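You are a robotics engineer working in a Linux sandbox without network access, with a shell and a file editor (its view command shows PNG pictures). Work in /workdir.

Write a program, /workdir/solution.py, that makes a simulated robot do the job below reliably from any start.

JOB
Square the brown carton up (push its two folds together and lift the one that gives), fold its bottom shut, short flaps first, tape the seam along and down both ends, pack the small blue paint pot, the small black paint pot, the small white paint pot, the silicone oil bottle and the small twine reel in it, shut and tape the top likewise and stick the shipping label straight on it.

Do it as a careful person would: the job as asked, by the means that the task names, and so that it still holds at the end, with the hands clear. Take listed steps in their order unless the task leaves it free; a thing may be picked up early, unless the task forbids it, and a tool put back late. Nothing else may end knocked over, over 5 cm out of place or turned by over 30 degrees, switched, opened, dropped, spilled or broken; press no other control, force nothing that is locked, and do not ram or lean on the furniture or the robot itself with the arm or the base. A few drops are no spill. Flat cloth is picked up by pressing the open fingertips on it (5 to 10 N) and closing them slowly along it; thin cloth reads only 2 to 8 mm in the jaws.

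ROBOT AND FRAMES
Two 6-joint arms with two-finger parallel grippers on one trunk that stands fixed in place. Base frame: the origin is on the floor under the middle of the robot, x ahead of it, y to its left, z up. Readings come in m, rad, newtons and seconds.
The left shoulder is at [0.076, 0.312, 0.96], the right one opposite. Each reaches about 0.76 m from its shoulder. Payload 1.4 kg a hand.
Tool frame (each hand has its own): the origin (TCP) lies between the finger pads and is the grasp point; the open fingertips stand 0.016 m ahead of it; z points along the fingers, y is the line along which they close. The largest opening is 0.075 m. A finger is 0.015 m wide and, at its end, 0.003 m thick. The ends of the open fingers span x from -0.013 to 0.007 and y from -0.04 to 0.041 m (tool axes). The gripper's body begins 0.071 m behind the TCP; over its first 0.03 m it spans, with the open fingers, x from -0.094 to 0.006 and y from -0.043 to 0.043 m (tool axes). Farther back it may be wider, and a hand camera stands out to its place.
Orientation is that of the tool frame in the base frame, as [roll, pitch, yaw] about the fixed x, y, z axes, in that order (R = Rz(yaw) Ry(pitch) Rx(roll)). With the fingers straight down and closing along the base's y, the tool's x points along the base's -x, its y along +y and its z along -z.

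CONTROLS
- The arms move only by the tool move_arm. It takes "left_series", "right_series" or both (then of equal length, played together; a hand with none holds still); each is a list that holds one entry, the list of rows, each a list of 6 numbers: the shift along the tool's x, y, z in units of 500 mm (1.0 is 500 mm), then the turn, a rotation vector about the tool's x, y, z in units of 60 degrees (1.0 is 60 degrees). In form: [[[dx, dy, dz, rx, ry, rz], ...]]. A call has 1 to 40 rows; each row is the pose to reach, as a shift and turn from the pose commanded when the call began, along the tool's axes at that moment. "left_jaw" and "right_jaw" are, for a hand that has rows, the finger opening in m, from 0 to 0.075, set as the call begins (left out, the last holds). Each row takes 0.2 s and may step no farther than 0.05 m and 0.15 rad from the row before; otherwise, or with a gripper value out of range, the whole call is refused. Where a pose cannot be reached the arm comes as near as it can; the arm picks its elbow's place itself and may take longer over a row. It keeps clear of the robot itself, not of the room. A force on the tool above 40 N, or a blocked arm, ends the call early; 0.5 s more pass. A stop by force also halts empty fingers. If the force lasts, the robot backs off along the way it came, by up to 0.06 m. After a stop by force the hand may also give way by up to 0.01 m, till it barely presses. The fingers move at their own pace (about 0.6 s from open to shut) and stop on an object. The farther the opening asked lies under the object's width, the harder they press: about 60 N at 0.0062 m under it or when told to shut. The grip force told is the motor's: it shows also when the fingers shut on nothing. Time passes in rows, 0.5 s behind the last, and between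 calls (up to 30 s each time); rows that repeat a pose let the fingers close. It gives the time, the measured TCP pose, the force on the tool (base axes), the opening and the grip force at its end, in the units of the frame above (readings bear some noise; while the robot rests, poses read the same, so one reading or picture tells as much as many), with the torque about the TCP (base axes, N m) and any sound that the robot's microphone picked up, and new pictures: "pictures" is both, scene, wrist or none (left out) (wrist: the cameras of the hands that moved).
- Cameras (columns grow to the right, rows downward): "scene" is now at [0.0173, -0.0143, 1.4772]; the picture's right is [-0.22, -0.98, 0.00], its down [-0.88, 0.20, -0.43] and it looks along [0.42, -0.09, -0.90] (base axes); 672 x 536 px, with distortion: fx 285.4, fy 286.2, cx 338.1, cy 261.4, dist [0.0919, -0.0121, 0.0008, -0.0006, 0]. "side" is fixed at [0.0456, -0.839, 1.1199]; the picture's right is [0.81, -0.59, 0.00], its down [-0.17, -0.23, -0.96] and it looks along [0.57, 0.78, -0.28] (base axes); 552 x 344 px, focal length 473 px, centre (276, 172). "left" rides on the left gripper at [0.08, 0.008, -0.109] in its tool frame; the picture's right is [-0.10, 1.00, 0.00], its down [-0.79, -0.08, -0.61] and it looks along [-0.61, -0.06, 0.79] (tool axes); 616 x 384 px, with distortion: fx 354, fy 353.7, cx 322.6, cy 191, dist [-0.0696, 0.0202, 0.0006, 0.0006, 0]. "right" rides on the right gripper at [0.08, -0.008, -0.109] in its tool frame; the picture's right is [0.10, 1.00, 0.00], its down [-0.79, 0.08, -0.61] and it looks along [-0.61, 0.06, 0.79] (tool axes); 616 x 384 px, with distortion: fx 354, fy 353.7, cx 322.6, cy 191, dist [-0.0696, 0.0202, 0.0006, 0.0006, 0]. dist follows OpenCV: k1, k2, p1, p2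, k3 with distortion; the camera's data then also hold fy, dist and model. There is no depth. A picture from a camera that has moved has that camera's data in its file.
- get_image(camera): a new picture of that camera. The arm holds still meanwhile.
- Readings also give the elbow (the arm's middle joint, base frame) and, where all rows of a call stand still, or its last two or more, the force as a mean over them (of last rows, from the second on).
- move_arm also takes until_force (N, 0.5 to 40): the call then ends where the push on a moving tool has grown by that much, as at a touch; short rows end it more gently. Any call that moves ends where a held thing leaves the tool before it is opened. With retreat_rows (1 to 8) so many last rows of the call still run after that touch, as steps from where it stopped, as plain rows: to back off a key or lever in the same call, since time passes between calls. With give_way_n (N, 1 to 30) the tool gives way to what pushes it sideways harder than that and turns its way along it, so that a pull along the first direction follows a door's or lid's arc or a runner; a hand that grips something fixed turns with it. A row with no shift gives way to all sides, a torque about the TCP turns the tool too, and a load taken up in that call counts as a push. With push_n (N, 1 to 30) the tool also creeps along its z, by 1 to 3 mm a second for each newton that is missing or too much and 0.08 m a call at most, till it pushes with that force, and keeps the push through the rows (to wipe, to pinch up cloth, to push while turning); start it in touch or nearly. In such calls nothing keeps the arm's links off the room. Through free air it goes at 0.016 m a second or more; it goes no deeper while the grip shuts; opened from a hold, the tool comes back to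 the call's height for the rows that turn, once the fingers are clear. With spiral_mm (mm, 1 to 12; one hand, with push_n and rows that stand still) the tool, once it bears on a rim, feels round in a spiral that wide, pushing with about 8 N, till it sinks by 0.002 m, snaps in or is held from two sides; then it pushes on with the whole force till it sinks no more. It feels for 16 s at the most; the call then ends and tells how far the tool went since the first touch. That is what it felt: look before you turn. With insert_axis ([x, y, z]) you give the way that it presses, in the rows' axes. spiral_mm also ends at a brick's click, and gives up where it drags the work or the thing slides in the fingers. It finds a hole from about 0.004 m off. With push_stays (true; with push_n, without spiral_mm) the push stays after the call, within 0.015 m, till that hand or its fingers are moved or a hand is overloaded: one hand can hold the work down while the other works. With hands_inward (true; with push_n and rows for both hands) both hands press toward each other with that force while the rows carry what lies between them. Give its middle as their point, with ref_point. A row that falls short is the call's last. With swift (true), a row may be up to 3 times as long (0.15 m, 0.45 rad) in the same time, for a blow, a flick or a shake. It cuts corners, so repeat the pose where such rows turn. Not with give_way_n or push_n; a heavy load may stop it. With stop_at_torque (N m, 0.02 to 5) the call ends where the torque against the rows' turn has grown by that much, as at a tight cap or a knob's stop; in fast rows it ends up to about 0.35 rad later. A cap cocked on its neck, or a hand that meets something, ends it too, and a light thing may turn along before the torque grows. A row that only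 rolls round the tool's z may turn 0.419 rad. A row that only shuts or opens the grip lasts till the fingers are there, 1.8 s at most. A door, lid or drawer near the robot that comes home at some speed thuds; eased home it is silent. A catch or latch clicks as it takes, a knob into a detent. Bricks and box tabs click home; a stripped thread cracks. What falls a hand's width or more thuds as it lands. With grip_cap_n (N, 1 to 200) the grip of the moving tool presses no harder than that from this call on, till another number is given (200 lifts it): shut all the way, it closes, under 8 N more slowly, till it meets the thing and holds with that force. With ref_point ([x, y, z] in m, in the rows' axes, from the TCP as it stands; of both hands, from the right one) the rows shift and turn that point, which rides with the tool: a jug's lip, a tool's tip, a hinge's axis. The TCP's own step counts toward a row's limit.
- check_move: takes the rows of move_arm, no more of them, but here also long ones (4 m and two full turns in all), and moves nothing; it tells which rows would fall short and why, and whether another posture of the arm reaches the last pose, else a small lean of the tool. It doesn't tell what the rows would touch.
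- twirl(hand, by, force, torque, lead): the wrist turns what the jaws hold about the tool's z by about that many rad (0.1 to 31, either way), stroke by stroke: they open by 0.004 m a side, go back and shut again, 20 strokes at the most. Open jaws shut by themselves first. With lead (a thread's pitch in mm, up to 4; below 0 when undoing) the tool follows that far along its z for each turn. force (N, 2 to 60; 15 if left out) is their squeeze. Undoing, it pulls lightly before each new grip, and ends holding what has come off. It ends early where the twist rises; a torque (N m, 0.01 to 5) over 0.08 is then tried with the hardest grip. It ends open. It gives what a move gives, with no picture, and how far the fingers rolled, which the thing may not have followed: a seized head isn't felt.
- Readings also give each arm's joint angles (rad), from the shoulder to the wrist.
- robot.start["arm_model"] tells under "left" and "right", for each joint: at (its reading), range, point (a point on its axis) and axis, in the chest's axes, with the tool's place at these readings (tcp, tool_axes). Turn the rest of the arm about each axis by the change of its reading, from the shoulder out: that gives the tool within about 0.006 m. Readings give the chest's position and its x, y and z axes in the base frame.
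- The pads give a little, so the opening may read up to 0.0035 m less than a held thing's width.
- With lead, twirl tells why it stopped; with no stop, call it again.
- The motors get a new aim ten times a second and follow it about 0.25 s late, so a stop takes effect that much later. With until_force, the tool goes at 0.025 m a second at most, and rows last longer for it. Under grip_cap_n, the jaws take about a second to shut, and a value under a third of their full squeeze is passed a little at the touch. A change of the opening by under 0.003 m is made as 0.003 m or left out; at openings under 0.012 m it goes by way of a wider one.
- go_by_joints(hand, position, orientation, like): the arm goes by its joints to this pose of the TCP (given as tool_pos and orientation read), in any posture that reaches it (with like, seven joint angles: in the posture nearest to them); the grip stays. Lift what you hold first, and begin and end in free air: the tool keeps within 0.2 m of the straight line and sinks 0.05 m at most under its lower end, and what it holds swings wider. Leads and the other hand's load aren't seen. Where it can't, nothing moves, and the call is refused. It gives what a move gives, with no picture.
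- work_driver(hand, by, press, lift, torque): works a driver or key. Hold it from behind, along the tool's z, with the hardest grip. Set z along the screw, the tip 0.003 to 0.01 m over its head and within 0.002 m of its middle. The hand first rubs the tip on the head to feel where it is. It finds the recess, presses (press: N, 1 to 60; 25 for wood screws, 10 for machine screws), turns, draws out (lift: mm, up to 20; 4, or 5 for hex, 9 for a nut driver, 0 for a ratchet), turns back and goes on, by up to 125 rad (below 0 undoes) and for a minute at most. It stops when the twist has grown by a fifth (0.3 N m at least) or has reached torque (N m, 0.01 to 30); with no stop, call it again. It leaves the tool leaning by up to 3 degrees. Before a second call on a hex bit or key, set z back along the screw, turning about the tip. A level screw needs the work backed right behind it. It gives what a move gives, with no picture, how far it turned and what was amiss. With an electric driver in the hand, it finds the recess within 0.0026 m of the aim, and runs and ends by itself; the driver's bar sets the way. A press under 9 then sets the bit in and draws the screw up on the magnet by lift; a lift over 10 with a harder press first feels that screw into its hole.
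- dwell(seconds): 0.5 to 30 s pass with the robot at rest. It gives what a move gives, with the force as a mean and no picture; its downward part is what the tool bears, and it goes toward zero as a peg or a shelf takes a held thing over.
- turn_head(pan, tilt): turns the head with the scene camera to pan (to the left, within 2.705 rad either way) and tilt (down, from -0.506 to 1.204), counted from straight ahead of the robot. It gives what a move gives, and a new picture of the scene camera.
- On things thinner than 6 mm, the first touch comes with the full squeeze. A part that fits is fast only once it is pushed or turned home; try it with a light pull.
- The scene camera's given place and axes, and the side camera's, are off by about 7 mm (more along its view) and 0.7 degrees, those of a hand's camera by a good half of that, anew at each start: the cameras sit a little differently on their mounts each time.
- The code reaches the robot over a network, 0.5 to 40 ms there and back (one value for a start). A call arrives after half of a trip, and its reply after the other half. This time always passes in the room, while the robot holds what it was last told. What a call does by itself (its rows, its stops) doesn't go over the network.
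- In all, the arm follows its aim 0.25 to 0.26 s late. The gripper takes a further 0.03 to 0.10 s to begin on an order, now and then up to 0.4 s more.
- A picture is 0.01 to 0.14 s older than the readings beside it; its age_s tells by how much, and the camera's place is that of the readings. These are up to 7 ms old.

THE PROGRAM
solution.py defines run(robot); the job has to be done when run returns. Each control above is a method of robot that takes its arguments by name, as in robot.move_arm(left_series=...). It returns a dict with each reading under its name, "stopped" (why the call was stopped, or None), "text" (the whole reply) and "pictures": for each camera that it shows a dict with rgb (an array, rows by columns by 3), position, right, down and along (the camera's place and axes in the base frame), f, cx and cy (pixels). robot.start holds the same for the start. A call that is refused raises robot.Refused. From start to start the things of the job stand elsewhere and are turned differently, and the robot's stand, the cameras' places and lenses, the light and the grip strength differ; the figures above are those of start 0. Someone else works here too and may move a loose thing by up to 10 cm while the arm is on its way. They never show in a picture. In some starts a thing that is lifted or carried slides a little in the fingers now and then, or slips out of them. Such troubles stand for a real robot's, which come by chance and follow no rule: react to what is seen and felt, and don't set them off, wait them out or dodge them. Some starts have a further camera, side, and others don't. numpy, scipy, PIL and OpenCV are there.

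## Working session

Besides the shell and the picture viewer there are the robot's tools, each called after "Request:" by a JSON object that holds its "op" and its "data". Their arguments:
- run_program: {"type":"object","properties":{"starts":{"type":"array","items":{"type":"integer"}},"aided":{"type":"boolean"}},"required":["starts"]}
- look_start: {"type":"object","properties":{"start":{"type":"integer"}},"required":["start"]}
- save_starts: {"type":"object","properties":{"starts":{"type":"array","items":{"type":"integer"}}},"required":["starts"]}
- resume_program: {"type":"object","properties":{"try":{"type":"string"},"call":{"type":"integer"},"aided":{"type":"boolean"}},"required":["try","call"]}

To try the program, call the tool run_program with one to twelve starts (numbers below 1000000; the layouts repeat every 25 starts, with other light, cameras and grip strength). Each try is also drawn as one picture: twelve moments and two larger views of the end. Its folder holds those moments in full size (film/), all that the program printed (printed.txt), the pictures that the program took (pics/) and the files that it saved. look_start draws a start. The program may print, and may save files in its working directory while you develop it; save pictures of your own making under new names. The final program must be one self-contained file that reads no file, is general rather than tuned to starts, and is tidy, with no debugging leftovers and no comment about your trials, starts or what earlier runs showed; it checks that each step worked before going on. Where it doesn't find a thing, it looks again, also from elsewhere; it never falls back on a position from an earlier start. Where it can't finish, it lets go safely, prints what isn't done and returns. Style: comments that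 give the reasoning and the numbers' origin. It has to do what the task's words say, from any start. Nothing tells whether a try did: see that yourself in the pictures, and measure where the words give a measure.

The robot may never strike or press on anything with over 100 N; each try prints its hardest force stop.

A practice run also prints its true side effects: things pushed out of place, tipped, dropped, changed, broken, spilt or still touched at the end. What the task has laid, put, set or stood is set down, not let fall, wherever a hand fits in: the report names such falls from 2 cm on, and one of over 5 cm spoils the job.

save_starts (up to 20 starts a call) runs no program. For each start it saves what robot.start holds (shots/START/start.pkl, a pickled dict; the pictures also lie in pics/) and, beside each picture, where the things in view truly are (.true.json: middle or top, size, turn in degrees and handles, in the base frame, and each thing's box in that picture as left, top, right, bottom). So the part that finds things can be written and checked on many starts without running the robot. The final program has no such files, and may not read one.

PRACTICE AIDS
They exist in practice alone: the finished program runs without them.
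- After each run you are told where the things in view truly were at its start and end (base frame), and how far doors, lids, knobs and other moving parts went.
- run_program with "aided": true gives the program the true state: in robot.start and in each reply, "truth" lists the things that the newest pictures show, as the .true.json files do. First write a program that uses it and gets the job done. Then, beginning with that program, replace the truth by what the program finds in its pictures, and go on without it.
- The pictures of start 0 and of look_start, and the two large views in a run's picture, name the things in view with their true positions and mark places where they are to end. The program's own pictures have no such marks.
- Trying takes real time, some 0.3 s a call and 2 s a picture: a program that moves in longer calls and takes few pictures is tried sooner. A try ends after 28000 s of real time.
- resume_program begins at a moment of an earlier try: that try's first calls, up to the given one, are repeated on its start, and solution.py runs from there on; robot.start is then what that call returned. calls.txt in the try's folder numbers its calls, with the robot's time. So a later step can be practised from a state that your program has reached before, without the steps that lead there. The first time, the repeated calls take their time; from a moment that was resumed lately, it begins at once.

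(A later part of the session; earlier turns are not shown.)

```bash
cd /workdir && sed -n 1,420p src/p5_job.py
```

```text
from p4_bench import *  #dev

# ---------------------------------------------------------------------------------------------
# The job's steps
# ---------------------------------------------------------------------------------------------

TRIES = 6
FLAT_FOLDS = HALF_LENGTH, -HALF_LENGTH - 2 * HALF_WIDTH  # y of the flat carton's two folds

ITEM_JAW, ITEM_GRIP = 0.07, 20  # that force carries the items and dents none
# The right hand packs with its camera to the right and raised. In the carton's right half that
# stays above the right flap. For each item: x, y in the carton and the hand's lean from the wall.
PACKING_AIM = aim(0, 9, 180)
SLOTS = (0.044, -0.076, 14), (-0.044, -0.076, -14), (0.044, -0.01, 14), (-0.01, -0.041, 0), (-0.045, -0.006, -14)
LABEL_ASIDE = -0.022  # on the near half of the top, as the card on the bench shows it


class Roller:
    """Guides the gun's roller in the plane of the seam: y along it, z up from the upper creases.

    Tape sticks only under 3 N or more, and 8 N on a wall slide the held carton. The force readings are too
    rough for that, so the joints' springs are set for the force, with their friction allowed for.
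    """
    TOP = CARD + ROLLER_RADIUS

    def __init__(self, arm, carton, grip, aside):
        self.arm, self.carton, self.grip, self.aside, self.part = arm, carton, grip, aside, app(inv(grip), ROLLER)
        self.last, self.friction, self.steering = arm.angles, np.zeros(6), np.zeros(3)

    def pose(self, y, z):
        """The tool's pose with the gun nose down and its roller at y, z. It leans as the wrist needs."""
        R = self.carton.pose[:3, :3] @ Rx(-np.interp(y, [-0.11, -0.05, 0.04], [0, 2, 15])) @ axes([-1, 0, 0], -UP)
        return touching(self.carton.point(self.aside, y, z), R, ROLLER) @ self.grip

    @property
    def place(self):
        return app(inv(self.carton.pose), app(self.arm.pose, self.part)) - [self.aside, 0, self.carton.rim]

    def move(self, y, z, push=ZERO):
        """One step toward y, z: with this push along it, and steered by the last miss across it."""
        arm, pose, normal = self.arm, self.pose(y, z), push / max(np.linalg.norm(push), 1e-9)
        angles = arm.solve(pose)[0]
        self.friction += (abs(angles - self.last) / 0.008).clip(0, 1) * (np.sign(angles - self.last) * FRICTION
                                                                         - self.friction)
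        self.last = angles
        self.steering -= 0.4 * normal * (normal @ self.steering)
        force = self.carton.pose[:3, :3] @ (push + self.steering)
        before = arm.rig.heard.count('rip')  #dev
        arm.rig.play({arm: [arm.target(pose, force, self.part, self.friction / SERVO)]}, 0.008)
        miss = self.place - [0, y, z]
        print(f'({normal[1] + normal[2]:.0f}', *(self.place * 1000).round().astype(int), end='r' * (arm.rig.heard.count('rip') - before) + ') ') if VERBOSE else 0  #dev
        if np.abs(miss).max() > 0.045:
            raise Trouble('the roller has lost the carton')
        self.steering = (self.steering - 80 * (miss - normal * (normal @ miss))).clip(-3, 3)

    def climb(self, z):
        """Set the tape on the right wall at z and roll up it on to the top. Returns y at the wall."""
        push, self.last = np.array([0, 6.0, 0]), self.arm.angles
        for share in (0.5, 1, 1):
            self.move(self.place[1], z, share * push)
        wall = self.place[1]
        if abs(wall + HALF_LENGTH + ROLLER_RADIUS) > 0.025:
            raise Trouble('the roller does not meet the wall')
        while self.place[2] < -0.014 and z < 0.01:
            z += 0.01 if z < -0.025 else 0.005
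            self.move(wall, z, push)
            wall += (self.place[1] - wall).clip(-0.004, 0.004) / 2
        # Pushed over the edge it would spring ahead by 10 mm for each newton, so it is lifted round.
        for ahead, z in ((0, z), (0, 0.012), (0.004, self.TOP + 0.01), (0.024, self.TOP + 0.012)):
            self.move(wall + ahead, z)
        for _ in range(4):
            # It bears safely once its axle is 13 mm in from the edge.
            if self.place[1] < wall + ROLLER_RADIUS + 0.013:
                self.move(wall + 0.03, self.TOP + 0.012)
        for push in (4, 8):
            self.move(max(self.place[1], wall + 0.032), self.TOP, -push * UP)
        return wall

    def run(self, end):
        start = self.place[1]
        for y in np.linspace(start, end, 2 + int(abs(end - start) / 0.014))[1:]:
            if self.place[2] < 0:
                raise Trouble('the roller has run off the top')
            self.move(y, self.place[2], -8 * UP)


class Job(Workplace):
    def __init__(self, robot):
        super().__init__(robot)
        self.flat_goal = self.home = self.in_hand = self.taken_at = None
        self.turning = False  # while the carton is being turned over
        self.misses = 0  # how often the present step has gone wrong
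        # The roller has to be within 15 mm of the seam. Pressed down, it runs 12 mm nearer than it is aimed;
        # where a strip has not taken, the next one is aimed 8 mm to one side, then to the other.
        self.asides = [0.012, 0.02, 0.004]

    # ----- Squaring up -----

    def lean_at_fold(self, arm, flat):
        """How a hand best leans (heading, tilt, roll) with its fingertips at its fold, and the merit.

        The hands lean outward by about 45 degrees, so that the walls can rise between them, and
        they should face the folds as squarely as their reach allows.
        """
        boxes = self.clutter('carton')
        if arm is self.left:
            y, best = FLAT_FOLDS[0] + 0.011, (-75, 42)
            leans = itertools.product(range(-90, -29, 10), range(30, 61, 6), (-90, 90))
            boxes.append(block(flat, WALL + 2 * FLAP, 2 * HALF_LENGTH, 2 * HALF_WIDTH))
        else:
            y, best = FLAT_FOLDS[1] - 0.017, (62, 45)
            leans = itertools.product((26, 35, 44, 53, 62, 75), (38, 45), (90, -90))
        return arm.choose(leans, lambda lean: [touching(app(flat, [0, y, z]), flat[:3, :3] @ aim(*lean))
                                               for z in (0, 0.04)], boxes, behind=0,
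                          cost=lambda lean: abs(lean[0] - best[0]) / 600 + abs(lean[1] - best[1]) / 300)

    def make_room(self):
        """Lay the gun out of the way, and choose where the carton is squared and where it stands."""
        self.park()
        if self.gun_rest is None:
            self.gun_rest = self.rest_for_gun()
        self.move_gun(self.gun_rest)

        def cost(flat):
            # The fingertips need bare bench at both folds; the items' mat goes up to 0.055 m beyond them.
            edge = min(app(flat, [0, y, 0])[0] for y in FLAT_FOLDS) - self.edge - 0.04
            mat = min(block(flat, WALL + 2 * FLAP, 2 * HALF_LENGTH, 1).distance(pose[:3, 3])
                      for pose in self.items.values()) - 0.07
            # Standing the carton up is easiest from x = 0.49, y = -0.18; nearer, the trunk is in the way.
            return (np.interp(flat[0, 3], [0.4, 0.43, 0.49, 0.52], [0.25, 0.05, 0, 0.03]) - 20 * min(0, edge, mat)
                    + 0.2 * abs(flat[1, 3] + 0.18) + abs(yaw_of(flat)) / 600)

        places, least = itertools.product(np.arange(0.4, 0.53, 0.03), np.arange(-0.36, -0.17, 0.015),
                                          range(-20, 21, 10)), np.inf
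        for flat in sorted((on_table(*place) for place in places if place[0] > self.edge + 0.08), key=cost):
            if cost(flat) < least:
                # The left hand counts more: it could knock an item over, the right one only nudge the gun.
                total = cost(flat) - 2 * self.lean_at_fold(self.left, flat)[1] - self.lean_at_fold(self.right, flat)[1]
                if total < least:
                    self.flat_goal, least = flat, total
        # Both hands reach all of the carton at y = -0.225. To turn, it needs a circle of 0.132 m beside the mat.
        y = min(-0.225, *(pose[1, 3] - 0.19 for pose in self.items.values()))
        # Farther to the right it has to stand nearer, for the left hand's reach.
        self.home = on_table(max(np.interp(y, [-0.29, -0.225], [0.41, 0.455]), self.edge + 0.092), y, 4)
        while self.feeder_box().distance(self.home[:3, 3] + [0.02, 0, 0.03]) < 0.15:
            self.home[1, 3] -= 0.005
        if VERBOSE: print('  rest', self.gun_rest[:2, 3].round(2), round(yaw_of(self.gun_rest)), 'flat', self.flat_goal[:2, 3], round(yaw_of(self.flat_goal)), *[(self.lean_at_fold(a, self.flat_goal)[0], np.round(a.chosen, 3)) for a in self.rig.arms], 'home', self.home[:2, 3].round(3))  #dev

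    def carry_gun(self, place):
        """One move toward a place; where the wrist cannot turn the gun that far, it is laid down part turned."""
        roll = max((0, 180, 90, -90), key=lambda roll: self.gun[2, :3] @ Rx(roll)[:, 2])
        # A gun that stands is set down leaning by 45 degrees, well past its balance, to settle on its proper side.
        over, down = frame(R=Rx(roll)), {0: frame(), 180: OVER, 90: frame(UP * 0.045, Rx(-45)),
                                         -90: frame(UP * 0.02, Rx(45))}[roll]
        goals = [place] + [self.gun_home @ frame(ROLL, Rz(by)) @ frame(-ROLL) for by in range(-120, 121, 30)]

        def taking(grip, lean):
            # A lean across the fingers gains reach; as they shut, the handle rocks into line with them.
            return over @ frame(UP * abs(lean) / 7000, Rx(lean)) @ grip

        def poses(grip, lean, goal):
            return [moved(pose, UP * z) for pose in (self.gun @ taking(grip, lean), goal @ down @ over @ grip)
                    for z in (0, 0.07)]

        grip, lean, goal = self.right.choose(
            itertools.product(PLAIN_GRIPS + TURNED_GRIPS, (0, 12, -12, 24, -24, 35, -35), goals),
            lambda way: poses(*way), self.clutter('gun', 'handle'),
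            cost=lambda way: abs(way[1]) / 100 + apart(way[2], place) + np.linalg.norm(turn_between(way[2], place)) / 10)[0]
        print('   carry', roll, lean, np.round(grip[0, [0, 2]], 2), goal[:2, 3], round(yaw_of(goal)), np.round(self.right.chosen, 2))  #dev
        if self.gun_is_far() and (abs(lean) > 12 or spare(self.right.solve(poses(grip, lean, goal)[:2])).min() < 0.02):
            return self.draw_gun_near()
        self.take_gun(taking(grip, lean))
        self.hold_gun(over @ grip)
        self.put_gun(goal @ down)

    def gun_is_far(self):
        """Whether its roll lies clearly farther from the shoulder than where it was found."""
        now, home = (np.linalg.norm((app(pose, ROLL) - SHOULDER * [1, -1, 1])[:2]) for pose in (self.gun, self.gun_home))
        return now > min(home + 0.04, 0.52)

    def draw_gun_near(self):
        """Slide the gun up to 0.12 m nearer, with the fingertips pressed on its roll, over its centre of gravity."""
        arm, top = self.right, app(self.gun, ROLL) + UP * (0.025 if abs(self.gun[2, 2]) > 0.5 else 0.053)
        way = [max(self.edge + 0.13, 0.4), -0.56, top[2]] - top
        way *= min(1, 0.12 / np.linalg.norm(way))

        def fingers(tilt, shift):
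            return touching(top + shift, aim(arm.heading(top), tilt), HEEL)

        tilt = arm.choose((15, 25, 35, 45), lambda tilt: [fingers(tilt, UP * 0.05), fingers(tilt, way)],
                          cost=lambda tilt: tilt / 1000)[0]
        print('   draw', tilt, way.round(3), np.round(arm.chosen, 2))  #dev
        arm.travel(fingers(tilt, UP * 0.05), self.clutter(), 0.045)
        arm.lead([fingers(tilt, UP * z) for z in (0.03, 0.012, 0)])
        # The bench's friction is half of the push and of the gun's weight.
        push = 6 * unit(way) - 9 * UP
        arm.go(fingers(tilt, ZERO), push=-9 * UP, part=HEEL, step=0.01)
        arm.go(fingers(tilt, way), push=push, part=HEEL, step=0.012)
        print('   drawn', (app(arm.pose, HEEL) - top).round(3))  #dev
        arm.go(arm.pose, moved(arm.pose, UP * 0.06), step=0.015)
        self.gun = moved(self.gun, way)

    def turn_gun_over(self):
        """Hang the gun by its handle's end, so loosely that it swivels, and lay it down the other way.

        Returns False if the hand cannot do that where the gun lies.
        """
        arm, start, end = self.right, self.gun @ OVER, -0.038

        def way_up(side, tilt, back, by):
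            # It is 0.284 m from there to the nose, which drags over the bench.
            hanging = moved(start @ frame([0.15, 0, 0], Rz(by)) @ handle_grip(side, 40, 0, 0.26),
                            Rz(arm.heading(start[:3, 3])) @ [-back, 0, 0])
            return [start @ handle_grip(side, tilt, end), start @ handle_grip(side, tilt, end, 0.1), hanging]

        def way_down(side, place, tilt):
            return [place @ handle_grip(side, lean, end + ahead, up)
                    for lean, ahead, up in ((40, 0.1, 0.25), (40, 0.02, 0.11), (tilt, 0, 0.04), (tilt, 0, 0))]

        up, merit = arm.choose(itertools.product((-1, 1), (0, 12, 24, -12, -24), (0, 0.05, 0.1), range(-40, 41, 20)),
                               lambda way: way_up(*way), cost=lambda way: abs(way[1]) / 1000 + way[2] / 2 + abs(way[3]) / 1000)
        print('   up', up, round(merit, 2), np.round(arm.chosen, 2))  #dev
        if merit < -0.25:
            return False
        places = [self.gun_home @ frame(ROLL, Rz(by)) @ frame(-ROLL) for by in range(-30, 91, 15)]
        down = arm.choose(itertools.product([-up[0]], places, (12, 24)), lambda way: way_down(*way), self.clutter('gun', 'handle'),
                          cost=lambda way: apart(way[1], self.gun_home) / 2)[0]
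        print('   down', down[1][:2, 3], round(yaw_of(down[1])), down[2], np.round(arm.chosen, 2))  #dev
        if not hasattr(arm.rig.robot, 'move_arm'): return way_up(*up), way_down(*down)  #dev
        self.take_gun(inv(self.gun) @ way_up(*up)[0], force=LOOSE)
        arm.load = Load(weight=GUN_WEIGHT)
        arm.go(way_up(*up)[-1], step=0.015)
        trace_gun('hanging')  #dev
        # Held fast, it swings through with the hand, till its nose points down at the other side.
        arm.grip(0, FULL_GRIP)
        arm.travel(way_down(*down)[0], self.clutter())
        trace_gun('swung')  #dev
        self.feel_gun()
        arm.go(way_down(*down)[1], step=0.015)
        trace_gun('touched')  #dev
        arm.grip(0, LOOSE)
        arm.load, self.grip, self.gun = Load(), None, down[1]
        arm.lead(way_down(*down)[2:], step=0.012)
        trace_gun('down')  #dev
        arm.grip(0.06)
        arm.go(moved(arm.pose, UP * 0.09))
        return True

    def move_gun(self, place):
        for moves in itertools.count():
            self.park()
            self.locate_gun()
            if apart(self.gun, place) < 0.025 and np.linalg.norm(turn_between(self.gun, place)) < np.radians(8):
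                return
            if moves == 5:
                raise Trouble('the gun does not get to its place')
            if self.gun[2, 2] > -0.5:
                self.carry_gun(place)
            elif not self.turn_gun_over():
                self.carry_gun(self.gun_home)

    def put_gun_back(self):
        self.move_gun(self.gun_home)

    def slide_flat(self):
        """Press the carton flat and slide it to its place; the open fingertips hold better than the bench."""
        arm, goal = self.right, self.flat_goal

        def fingers(flat, z, square=0.0):
            top = Rx(-square) @ [0, -2 * HALF_WIDTH, 0] + [0, 2 * HALF_WIDTH - 0.08, z]
            return touching(app(flat, top), flat[:3, :3] @ aim(0, 15))

        for strokes in range(4):
            self.locate_lying()
            if (apart(self.lying, goal) < 0.015 and abs(yaw_of(inv(goal) @ self.lying)) < 7
                    and (self.square < 3 or strokes)):
                return
            self.approach(self.locate_lying,
                          lambda: arm.travel(fingers(self.lying, 0.05, self.square), self.clutter(), jaw=0.075))
            start = self.lying
            arm.lead([fingers(start, 0.025, self.square)])
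            arm.go(fingers(start, 0.007, self.square / 2), fingers(start, 0.007), push=-8 * UP, step=0.01)
            # The bench's friction takes about half of the push, and the carton turns less than the hand.
            push = 4 * (goal - start)[:3, 3] / max(apart(goal, start), 0.015) - 8 * UP
            end = fingers(goal, 0.007) @ frame(R=Rz(np.clip(yaw_of(inv(goal) @ start), -10, 10)))
            arm.go(blend(fingers(start, 0.007), end, 0.5), end, push=push, step=0.012)
            arm.lead([end], 4, push, step=0.012)
            arm.go(moved(arm.pose, UP * 0.06), step=0.015)
            # Its creases keep some of a bend that they have had.
            self.lying, self.square = goal, max(self.square - 10, 2)
            self.park(arm)
        if apart(self.locate_lying(), goal) > 0.03 or abs(yaw_of(inv(goal) @ self.lying)) > 15:
            raise Trouble('the flat carton does not slide to its place')

    def push_folds(self):
        """Press the two folds together and lift the right one, which gives."""
        left, right = self.rig.arms
        (stop, merit), ((heading, tilt, roll), _) = (self.lean_at_fold(arm, self.lying) for arm in self.rig.arms)
        if VERBOSE: print('   leans', stop, round(merit, 2), np.round(left.chosen, 3), heading, tilt, roll, np.round(right.chosen, 3))  #dev
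        if merit < -0.45:
            raise Trouble('the left hand has no room at its fold')

        def at_left(out, z):
            return touching(app(self.lying, [0, FLAT_FOLDS[0] + out, z]), self.lying[:3, :3] @ aim(*stop))

        def at_wall(angle, along, z=0.004):
            """The right fingertips that far along the right wall when it has risen by angle."""
            place = Rx(-angle) @ [0, -along, 0] + [0, -HALF_LENGTH, z]
            R = aim(heading, np.interp(angle, [40, 85, 135], [tilt, 35, 18]), roll)
            return touching(app(self.lying, place), self.lying[:3, :3] @ R)

        def hover():
            left.travel(at_left(0.011, 0.045), self.clutter(), 0)
            # The gap between the right fingertips takes the fold's edge.
            right.travel(at_wall(0, 0.172, 0.045), self.clutter(), 0.008)

        self.approach(self.locate_lying, hover)
        self.rig.lead([(at_left(0.011, z), at_wall(0, 0.172, z)) for z in (0.025, 0.008, -0.002)])
        trace('landed', self.lying)  #dev
        inward = self.lying[:3, 1]
        # The squeeze gives the friction that lifts the fold; as the wall rises it is eased off.
        for squeeze, angle in ((4, 0), (12, 0), (12, 12), (6, 20), (2, 40))[0 if self.square < 18 else 3:]:
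            lift = inward * squeeze + UP * (1 if angle else -2)
            # Till the left fingertips bear on the fold, their push lifts them; so they aim under the bench's top.
            stopping = at_left(-0.001, -0.005 if squeeze == 4 else 0.002)
            # Flat card is stiff between the hands, so they meet it slowly.
            self.rig.play({left: [left.target(stopping, -inward * squeeze - 3 * UP)],
                           right: [right.target(at_wall(angle, 0.15 - angle / 13000), lift)]},
                          0.004 if squeeze == 4 else 0.012)
            trace(f'F{squeeze} a{angle}', self.lying)  #dev
            if app(left.pose, TIP)[2] > TABLE + 0.025:
                raise Trouble('the left fingertips have missed the fold')
        for angle in (55, 70, 85, 85):
            # The left hand may give way, and the carton slides with it.
            given = app(inv(self.lying) @ left.pose, TIP)[1] - FLAT_FOLDS[0] - 0.003
            self.lying = moved(self.lying, inward * max(given, 0))
            right.lead([at_wall(angle, 0.15)], 5, step=0.012)
        trace('85', self.lying)  #dev
        # If it has only tilted up, the folds are still 0.365 m apart instead of 0.27 m.
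        if np.linalg.norm(app(left.pose, TIP) - app(right.pose, TIP)) > 0.305:
            right.go(*[at_wall(angle, 0.16) for angle in (55, 30, 5)], step=0.015)
            raise Trouble('the carton has tilted instead of opening')
        # The creases spring back by 45 degrees, so they are opened that much too far. There the
        # left hand is in the way; a press on the fold keeps the carton from sliding without it.
        right.go(at_wall(90, 0.157), push=2 * inward - 9 * UP, step=0.012)
        trace('top', self.lying)  #dev
        left.go(at_left(0.02, 0.05), at_left(0.06, 0.17), step=0.02)
        self.park(left)
        trace('free', self.lying)  #dev
        right.go(*[at_wall(angle, 0.157) for angle in (105, 120, 135)], push=-9 * UP, step=0.012)
        trace('over', self.lying)  #dev
        # On the way back 4 N balance the creases' spring, which would else shoot the carton aside.
        right.go(*[at_wall(angle, 0.157) for angle in (125, 110, 98)], push=-4 * UP, step=0.015)
        trace('back', self.lying)  #dev
        right.go(at_wall(90, 0.175), at_wall(88, 0.23), step=0.012)
        trace('off', self.lying)  #dev

    def square_up(self):
        if self.carton is not None or self.square > 68:
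            return
        # Half opened, it need not be pressed flat again, unless it has slid too near the items.
        if self.square < 18 or self.lean_at_fold(self.left, self.lying)[1] < -0.15:
            self.slide_flat()
        self.push_folds()
        self.square = 80.0
        self.park()
        self.locate_lying()
        if self.square < 68:
            raise Trouble('the carton is not square')

    def set_up(self):
        self.square_up()
        if self.carton is None:
            self.stand_up()

    def stand_up(self):
        """Pinch the upper one of the near flaps and tip the lying carton over its far edge."""
        arm, hold = self.right, FLAP - 0.022  # from the flap's crease to the pinch
        taped = self.far_flaps.any()
        beyond = CARD if taped else FLAP
        goal = self.home @ frame([-HALF_WIDTH, 0, 0])
        goal[0, 3] = max(goal[0, 3], self.edge + 0.07)

        def pinch(slant, pulled, angle, tilt, raised=0.0):
            """For the carton pulled that far to its goal and tipped by angle, with the flap raised."""
            start = self.lying @ frame([WALL / 2 + beyond, -2 * HALF_WIDTH * np.cos(np.radians(self.square)), 0])
            edge = blend(start, goal, pulled)
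            crease = edge @ frame(R=Ry(angle)) @ frame([-WALL - beyond, 0, 2 * HALF_WIDTH + 0.002], Ry(raised))
            return frame(app(crease, [-hold, 0, 0]), edge[:3, :3] @ aim(0, tilt, 90) @ Ry(slant))

        def way_in(tilt, slant):
            # The lower finger comes down behind the flap's edge and then slips under it.
            pose, back = pinch(slant, 0, 0, tilt), self.lying[:3, :3] @ [-0.04, 0, 0]
            return [moved(pose, back + UP * 0.05), moved(pose, back), pose]

        def way_up(tilt, slant):
            # The far edge trails behind up to the angle at which the carton balances on it: 59 degrees,
            # or 38 with that end shut.
            stages = ((1, 24, 54), (1, 36, 44)) if taped else ((0.6, 36, 42), (1, 45, 24))
            return [pinch(slant, *stage, 12 if taped else 15) for stage in ((0.05, 18, min(tilt + 4, 68)), *stages)]

        def way_over(tilt, slant):
            return [pinch(slant, 1, angle, min(tilt, max(84 - angle, 24))) for angle in (48, 60, 75, 92)]

        # The hand may slant in the flap's plane, which keeps the wrist off the trunk.
        tilt, slant = arm.choose(itertools.product((70, 62, 54, 46), range(-30, 31, 10)),
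                                 lambda lean: way_in(*lean) + way_up(*lean) + way_over(*lean), opening=0.06,
                                 cost=lambda lean: abs(lean[1]) / 500 - lean[0] / 400)[0]
        if VERBOSE: print('   tilt', tilt, slant, np.round(arm.chosen, 3))  #dev
        self.approach(self.locate_lying, lambda: arm.travel(way_in(tilt, slant)[0], self.clutter(), 0.06))
        arm.lead(way_in(tilt, slant), 4)
        # The flap has to line up with the fingers as they shut, or they press the carton flat.
        arm.go(pinch(slant, 0, 0, tilt, 78 - tilt), jaw=0.02, step=0.01)
        if not 0.001 < arm.grip(0, FULL_GRIP) < 0.006:
            raise Trouble('the fingers missed the flap')
        for pose in way_up(tilt, slant):
            arm.go(pose)
            trace('tip', goal)  #dev
        # Between loose fingers the edge bears on the bench again, and they steer the carton over it.
        arm.grip(0.02)
```

```bash
cd /workdir && sed -n 420,830p src/p5_job.py
```

```text
        arm.grip(0.02)
        arm.go(*way_over(tilt, slant), step=0.02)
        trace('up', goal)  #dev
        arm.grip(0.06)
        arm.go(moved(arm.pose, UP * 0.06), step=0.02)
        self.carton = Standing(goal @ frame([HALF_WIDTH, 0, 0]), UPRIGHT if taped else BOTTOM_UP, self.square)
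        self.park()
        self.locate_carton()

    # ----- The flaps -----

    def hover_over(self, arm, pose_of, jaw=0.0):
        """Bring a hand over a pose on the carton."""
        self.approach(self.locate_carton, lambda: arm.travel(moved(pose_of(), UP * 0.035), self.clutter(), jaw))

    def spread_near_flap(self):
        """Turning over can leave it leaning in: 5 degrees are not to be seen, but stop the short flaps."""
        arm, carton = self.right, self.carton

        def pose(x, z=0.055):
            return touching(carton.point(x, -0.02, z), carton.aim(0, 10, -90))

        self.hover_over(arm, lambda: pose(0, 0.07))
        # That bends it out by 18 degrees, of which about half stay.
        arm.lead([pose(x) for x in (0, -0.05, -0.088, -0.088)], 4)
        trace('spread', carton.pose)  #dev
        arm.go(pose(-0.04), pose(-0.03, 0.12))
        carton.flaps[NEAR] = -5

    def pinch_flap(self, side):
        """Pinch an upright flap with slanting fingers, which bends it in by 45 degrees.

        A mere push would slide the carton. Returns the hand's pose for any angle of the flap.
        """
        arm, carton = self.right, self.carton

        def pinching(way, angle, hand=None):
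            slant, roll, place = way
            return frame(app(carton.flap(side, angle), [0, place, FLAP - 0.015]),
                         carton.flap(side, hand or angle)[:3, :3] @ Rx(slant) @ aim(0, 0, roll))

        def poses(way):
            astride = pinching(way, carton.flaps[side] + 14, 45)
            return [moved(astride, UP * 0.07), astride, pinching(way, 45), pinching(way, 75 if side == FAR else 45)]

        # The far flap is taken from the right, clear of the near flap and of the left hand.
        ways = (itertools.product((35, 40, 45, 50), [90], [-0.08]) if side == FAR else
                itertools.product(range(-40, 41, 10), (-90, 90), np.arange(-3, 4) * 0.01))
        plates = carton.plates(carton.pose, carton.square, *carton.flaps)
        way = arm.choose(ways, poses, [] if side == FAR else plates[:3 * side + 1] + plates[3 * side + 2:], 0.06,
                         cost=lambda way: -way[0] / 1000 if side == FAR else abs(way[0]) / 1000 + abs(way[2]) / 2)[0]
        if VERBOSE: print('   way', side, way, np.round(arm.chosen, 3))  #dev
        self.approach(self.locate_carton, lambda: arm.travel(poses(way)[0], self.clutter(), 0.07))
        over, astride, bent, _ = poses(way)
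        arm.lead([blend(over, astride, 0.6), astride], 4)
        for share, jaw in ((0.4, 0.04), (0.8, 0.02), (1, 0.004)):
            arm.lead([blend(astride, bent, share)], 4, jaw=jaw)
        trace(f'bent {arm.squeeze}', carton.pose)  #dev
        carton.flaps[side] = 45
        return lambda angle, hand=None: pinching(way, angle, hand)

    def release_flap(self, side, pinching, rest):
        """Let a pinched flap spring back to its rest, and draw the fingers off it without a touch."""
        arm, loose = self.right, pinching(rest, 45)
        arm.go(pinching(45), step=0.012)
        arm.grip(0.03)
        arm.go(loose, jaw=0.03 + (45 - min(rest, 45)) * 0.0017, step=0.01)
        out = moved(loose, 0.05 * self.carton.flap(side, 40)[:3, 2])
        arm.go(out, moved(out, UP * 0.05), step=0.02)
        trace('left', self.carton.pose)  #dev
        self.carton.flaps[side] = rest

    def start_flap(self, side):
        """Bend a short flap in so far that it can be pressed down from above."""
        if self.carton.flaps[side] < 12:
            if side == LEFT and self.carton.rim == UPRIGHT or self.misses:
                self.spread_near_flap()
            self.release_flap(side, self.pinch_flap(side), STARTED)
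            # On its way in between the long flaps it has pulled the carton halfway square.
            self.carton.square = (self.carton.square + 90) / 2

    def crease_flap(self, side):
        """Fold a short flap on down into the carton, so far that it springs back only to shut."""
        arm, carton, k = self.right, self.carton, 1 if side == LEFT else -1

        def shape(angle):
            # On its way down between the long walls the flap pulls the carton square.
            return Standing(carton.pose, carton.rim, np.interp(angle, [10, 110], [carton.square, 88]))

        def pressing(angle):
            lean = np.interp(angle, [56, 110], [35, 0])
            R = shape(angle).flap(side)[:3, :3] @ Rz(-90 * k) @ Rx(lean * k) @ aim(0, 10)
            return shape(angle).folding(side, angle, R, 0.033 * k, edges=OPEN_EDGE * [1, k, 1])

        self.start_flap(side)
        angles = carton.way_down(side, 56)
        self.hover_over(arm, lambda: pressing(angles[0]), 0.075)
        arm.lead([moved(pressing(angles[0]), UP * 0.012), *map(pressing, angles)], 9)
        trace('56', carton.pose)  #dev
        if arm.pose[2, 3] > pressing(56)[2, 3] + 0.022:
            carton.flaps[side] = 0
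            raise Trouble('a flap does not bend')
        arm.lead([pressing(angle) for angle in range(64, 129, 8)], 12)
        trace('128', carton.pose)  #dev
        # The other finger comes down outside the wall. 11 mm between them make 170 degrees.
        astride = touching(app(shape(128).flap(side), [-0.008, 0.033 * k, -0.036]), pressing(128)[:3, :3])
        for share in (0.25, 0.5, 0.75, 1):
            arm.lead([blend(pressing(128), astride, share)], 12, jaw=0.075 - 0.05 * share)
        arm.grip(0.011)
        caught = arm.squeeze > 0.7  # the crease pushes back with 2 N
        trace(f'pinched {arm.squeeze}', carton.pose)  #dev
        arm.grip(0.04)
        arm.go(moved(arm.pose, UP * 0.02), jaw=0.06, step=0.01)
        arm.go(moved(arm.pose, UP * 0.12), step=0.02)
        trace('out', carton.pose)  #dev
        if not caught:
            raise Trouble('the flap has slipped past the fingers')
        carton.flaps[side], carton.square = 95, 88

    def fold(self, arm, side, poses_of):
        """Push a flap down through poses that lie 8 degrees apart, and hold it there."""
        carton, poses = self.carton, poses_of()
        arm.lead([moved(poses[0], UP * 0.012), *poses[:-7]], 10)
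        trace('half', carton.pose)  #dev
        # Up to here the push is mostly sideways, and the carton may have slid by 15 mm.
        carton.flaps[side] = max(carton.flaps[side], 30)
        self.locate_carton(True, free=[])
        arm.lead(poses_of()[-7:], 12)
        trace('down', carton.pose)  #dev
        if app(arm.pose, TIP)[2] > carton.point(0, 0, 0.024)[2]:
            raise Trouble('a flap does not go down')
        carton.flaps[side] = 90

    def hold_right_flap(self):
        """Over the packed things the right flap cannot be creased, so the right hand holds it shut."""
        carton = self.carton

        def poses():
            # At the end the hand swings round to the right, out of the near flap's way.
            first, last = frame(R=carton.aim(-40, 17, -120)), frame(R=carton.aim(35, 18, -55))
            return ([carton.folding(RIGHT, angle, first[:3, :3], 0.035) for angle in carton.way_down(RIGHT, 88)]
                    + [touching(app(carton.flap(RIGHT, angle), [0, 0.035, 0.056]), blend(first, last, share)[:3, :3])
                       for angle, share in ((92, 0.5), (96, 1))])

        self.start_flap(RIGHT)
        self.hover_over(self.right, lambda: poses()[0])
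        self.fold(self.right, RIGHT, poses)

    def fold_near_flap(self):
        """The left hand folds it, while the right one holds the right flap shut or the far one still."""
        left, right, carton = self.left, self.right, self.carton

        def poses():
            return [carton.folding(NEAR, angle, carton.aim(-80, 52, -90), -0.045)
                    for angle in (*carton.way_down(NEAR, 88), 92, 92)]

        holding, pinching = carton.rim == UPRIGHT and carton.flaps[NEAR] < 25, None
        if holding:
            carton.flaps[RIGHT] = min(carton.flaps[RIGHT], SPRUNG)
            self.hold_right_flap()
        elif carton.flaps[FAR] < FOLDED:
            pinching = self.pinch_flap(FAR)
        self.locate_carton(True, free=[left])
        way = poses()
        left.travel(moved(way[0], UP * 0.035), self.clutter(), 0)
        self.fold(left, NEAR, poses)
        left.go(way[-6], moved(way[-9], UP * 0.06), step=0.02)
        carton.flaps[NEAR] = SPRUNG
        self.park(left)
        if pinching:
            self.locate_carton(True, free=[left])
            self.fold_far_flap(pinching)
        elif holding:
            right.go(moved(right.pose, [0, -0.02, 0.12]))

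    def fold_far_flap(self, pinching=None):
        pinching = pinching or self.pinch_flap(FAR)
        # At 80 degrees the lower finger meets the short flap.
        self.right.lead([pinching(angle) for angle in (56, 68, 80, 80)], 6, step=0.012)
        trace('far', self.carton.pose)  #dev
        self.right.go(pinching(62), step=0.012)
        self.release_flap(FAR, pinching, SPRUNG - 6)

    def fold_flaps(self):
        """Fold those flaps that stand open, the short ones first."""
        carton = self.carton
        steps = [(LEFT, lambda: self.crease_flap(LEFT)), (RIGHT, lambda: self.crease_flap(RIGHT)),
                 (NEAR, self.fold_near_flap), (FAR, self.fold_far_flap)]
        for side, step in steps:
            # Over the packed things the right flap is folded together with the near one.
            if (side in carton.in_view() and carton.flaps[side] < (70 if side % 2 else FOLDED)
                    and (side != RIGHT or carton.rim == BOTTOM_UP)):
                self.place_carton(self.home, 0.035 if carton.rim == UPRIGHT or side != LEFT else 0.045)
                step()
                self.park()
                self.locate_carton()
                if carton.flaps[side] < 30:
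                    raise Trouble('a flap still stands open')

    def press_flaps(self):
        """The shut right fingers lie across both long flaps and press them down near the right end.

        The flaps' sideways pushes cancel, so that the empty carton stays where it is.
        """
        arm, carton = self.right, self.carton

        def poses(lean):
            heights = *np.linspace(FLAP * np.cos(np.radians(carton.flaps[FAR])), CARD, 6), CARD
            # The near flap's edge does not slide along the fingers, so they follow its arc.
            return [touching(carton.point(np.interp(z, [CARD, 0.02, 0.04], [0.06, 0.055, 0.042]), -0.055, z),
                             carton.aim(*lean, -90)) for z in heights]

        lean = arm.choose(itertools.product((0, 10, 20, 30), (50, 55, 60)), lambda lean: poses(lean)[::6],
                          cost=lambda lean: abs(lean[0] - 20) / 1000 + abs(lean[1] - 55) / 500)[0]
        if VERBOSE: print('   bar lean', lean, np.round(arm.chosen, 3))  #dev
        self.hover_over(arm, lambda: poses(lean)[0])
        try:
            arm.lead(poses(lean), 9)
        except Blocked:
            # The fingers wedge between the flaps 20 degrees before these are shut, which is low enough.
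            trace('blocked', carton.pose)  #dev
            arm.go(arm.pose, push=-5 * UP)
        trace('bar', carton.pose)  #dev
        if app(arm.pose, TIP)[2] > carton.point(0, 0, 0.032)[2]:
            raise Trouble('the long flaps do not go down')
        carton.flaps[[NEAR, FAR]] = 78

    def hold_flaps(self):
        """Each left fingertip keeps one long flap down near the left end, with 10 N between them.

        Sprung flaps lie too far apart to be caught by them, so the right hand presses them down first.
        """
        arm, carton, opening = self.left, self.carton, 0.044

        def poses():
            # Leaning less, the hand would not reach; from 50 degrees on the fingertips lose their hold.
            return [touching(app(carton.flap(NEAR, angle), [0, -0.072, 0.055]), carton.aim(-68, 37),
                             HEEL - [0, opening / 2, 0]) for angle in (*carton.way_down(NEAR, 88), 92, 92)]

        sprung = carton.flaps[FAR] < 70
        if sprung:
            self.press_flaps()
        self.approach(lambda near: self.locate_carton(near, [arm]) if near else carton.pose,
                      lambda: arm.travel(moved(poses()[0], UP * 0.035), self.clutter(), opening))
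        arm.lead([moved(poses()[0], UP * 0.012), *poses()], 12, part=HEEL)
        # The push to the right stands against the roller's.
        arm.go(arm.pose, push=carton.pose[:3, :3] @ [0, -2.5, -10], part=HEEL, step=0.01)
        trace(f'held {np.degrees(np.arccos(-arm.pose[2, 2])):.0f}', carton.pose)  #dev
        # The short flaps under them may keep them 10 degrees up, till the roller comes.
        if app(arm.pose, HEEL)[2] > carton.point(0, 0, 0.027)[2]:
            raise Trouble('the long flaps do not go down')
        carton.flaps = SHUT.copy()
        if sprung:
            self.right.go(moved(self.right.pose, UP * 0.05), step=0.015)
            self.park(self.right)
        self.locate_carton(True, free=[self.right])
        if carton.flaps.min() < 70:
            raise Trouble('a flap still stands open')
        x, y, _ = app(inv(carton.pose) @ arm.pose, HEEL)
        if abs(x) > 0.014 or not 0.045 < y < 0.095:
            raise Trouble('the carton has slid from under the fingers')

    # ----- Taping -----

    def tape_half(self):
        """Lay a strip from halfway down the right wall, over the edge, to 40 mm past the middle.

        The gun cannot be brought down the left wall, so the carton is turned round for the other half.
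        """
        left, right, carton = self.left, self.right, self.carton
        self.move_gun(self.gun_rest)
        if self.misses and carton.flaps.min() > 70 and not self.tape_fault():
            return
        self.fold_flaps()
        self.place_carton(self.home, 0.025)
        self.hold_flaps()
        self.take_gun(WORKING_GRIP, free=[right])
        roller = Roller(right, carton, self.grip, self.asides[0])
        right.travel(roller.pose(-0.16, 0.01), self.clutter())
        trace_gun('there')  #dev
        right.lead([roller.pose(-0.16, 0.01)] * 2, 12)
        roller = Roller(right, carton, self.see_gun_in_hand(), self.asides[0])
        # The wall is 101 mm high, and the top's strip has to begin on bare card, above the bottom's.
        start = -0.05 if carton.rim == BOTTOM_UP else -0.045
        right.lead([roller.pose(-0.135, z) for z in (-0.025, start, start)], 12)
        self.rig.heard = ''  #dev
        wall = roller.climb(start)
        trace('corner', carton.pose)  #dev
        roller.run(wall + 0.06)
        # By now the tape holds the flaps, and the gun needs the left hand's place.
        left.go(left.pose, moved(left.pose, carton.pose[:3, :3] @ [0, 0.07, 0.02]), step=0.02)
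        self.park(left)
        roller.run(0.04)
        trace('laid', carton.pose)  #dev
        # Lifting the gun draws the tape across the blade.
        right.go(roller.pose(0.04, 0.045), roller.pose(0.04, 0.14), step=0.015)
        if VERBOSE: print('   heard', self.rig.heard.count('rip'), self.rig.heard.count('snap'))  #dev
        trace_gun('cut')  #dev
        self.put_gun(self.gun_rest)
        self.park()
        self.locate_carton()
        fault = self.tape_fault()
        if fault:
            self.asides.append(self.asides.pop(0))
            raise Trouble(fault)

    def tape_fault(self):
        """What is amiss with the strip on the right half, or None."""
        carton, picture = self.carton, self.look_at_end()
        taped = self.tape_on_end(picture)
        # The strip is 48 mm wide: 12 grid places, so 72 of them are 24 mm of its length.
        if (taped[:, 1] > carton.rim - 0.04).sum() < 72:
            return 'the tape does not run down the end'
        seam = app(carton.pose, cuboid((-0.006, 0.006), np.arange(-0.095, 0.01, 0.005), [carton.rim + CARD]))
        for each in (picture, self.eye.scene()):
            # Where the tape mirrors a lamp it shows neither its own colour nor the card's.
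            covered = each.at(np.maximum(each.layer('tape'), 1 - each.layer('card')), each.project(seam)).mean()
            print('   covered', round(covered, 2))  #dev
            if covered > 0.75:
                return None
        return 'the tape does not cover the seam'

    # ----- Packing -----

    def grasp(self, arm, item, foot, tilts=None):
        """The best tool pose on the top of an item that stands at foot, and its merit."""
        top = foot[:3, 3] + UP * item.grip
        if arm is self.right:
            # A lean across the fingers gains reach; as they shut, the item rocks into line with them.
            options = [(Rz(heading) @ Rx(lean) @ PACKING_AIM, lean / 150)
                       for heading in range(-120, -14, 15) for lean in (0, 5, 10, 15)]
        else:
            options = [(aim(arm.heading(top) + aside, tilt), abs(aside) / 1000 + tilt / 1000)
                       for aside in range(-45, 46, 15) for tilt in tilts or (15, 25, 35)]
        (R, _), merit = arm.choose(options, lambda option: [frame(top + UP * z, option[0]) for z in (0, 0.05)],
                                   self.clutter(item), ITEM_JAW, cost=lambda option: option[1])
        return frame(top, R), merit

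    def take_item(self, arm, item, grasp_of):
        """Take it with the tool pose that grasp_of gives for its place, and lift it."""
        before = self.items[item]
        stands = item.stands(before)

        def locate(near):
            if item.stands(self.locate_item(item, near and arm)) != stands:
                raise Trouble(f'the {item.name} ' + ('lies on its side' if stands else 'stands after all'))
            if not stands and self.items[item][:3, 2] @ before[:3, 2] < 0.7:
                raise Trouble(f'the {item.name} lies another way round')
            return self.items[item]

        def hover():
            # 20 mm toward the camera's side, so that it sees the whole item.
            arm.travel(moved(grasp_of(self.items[item]) @ frame([0.02, 0, 0]), UP * (0.05 if stands else 0.075)),
                       self.clutter(), ITEM_JAW)

        self.approach(locate, hover)
        grasp = grasp_of(self.items[item])
        if VERBOSE: print('   grasp', arm.name, np.round(arm.chosen, 3))  #dev
        arm.lead([moved(grasp, UP * z) for z in (0.04, 0.025, 0.01, 0, 0)], 6)
        trace('at', self.items[item])  #dev
        if arm.grip(0, ITEM_GRIP) > item.held + 0.004 and stands:
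            # Too deep: the fingertips are on its shoulder.
            arm.grip(0.06)
            arm.lead([moved(grasp, UP * 0.006)] * 2, 6)
            arm.grip(0)
        if not item.held - 0.008 < arm.opening < item.width + 0.004:
            raise Trouble(f'the fingers missed the {item.name}')
        trace('grip', self.items[item])  #dev
        # One ball holds all of it that hangs below the fingers; each weighs under 1 N.
        arm.load = Load([*app(inv(grasp) @ self.items[item], UP * 0.02), 0.032], 0.6)
        self.in_hand, self.taken_at = item, grasp
        arm.go(moved(grasp, UP * 0.05), step=0.015)
        self.feel_item(arm)

    def feel_item(self, arm):
        if arm.opening < self.in_hand.held / 2:
            raise Trouble(f'the {self.in_hand.name} has slipped out of the fingers')

    def let_go_item(self, arm, jaw):
        self.feel_item(arm)
        self.in_hand, arm.load = None, Load()
        arm.grip(jaw)

    def set_down(self, arm, pose):
        """Set the held item down on the bench, with the tool at this pose."""
        arm.travel(moved(pose, UP * 0.04), self.clutter(self.in_hand))
        arm.lead([moved(pose, UP * z) for z in (0.02, 0.006, -0.002)], 5, step=0.012)
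        self.let_go_item(arm, ITEM_JAW)
        arm.go(moved(pose, UP * 0.06), step=0.02)

    def free_places(self):
        """Bare places on the bench or the mat that both hands reach."""
        picture = self.eye.scene()
        places = [ground(picture, x, y) for x in np.arange(self.edge + 0.04, 0.55, 0.015)
                  for y in np.arange(-0.15, 0.2, 0.015) if np.hypot(x - SHOULDER[0], y + SHOULDER[1]) < 0.56]
        places = [foot for foot, even in places if even > 0.8]
        if not places:
            raise Trouble('there is no free place between the hands')
        return places

    def carrying_cost(self, start, goal):
        """A long way is a risk, and so is a place from which a thing that falls would reach the floor."""
        return 0.2 * apart(start, goal) + 1.5 * max(0, self.edge + 0.11 - goal[0, 3])

    def stand_item(self, item):
        """Fingers that slant toward a lying item's foot take it across its middle, and turn it upright.

        If neither hand can slant that way, it is only laid down with its foot away from the hand.
        """
        start, places, boxes = self.items[item], self.free_places(), self.clutter(item)
```

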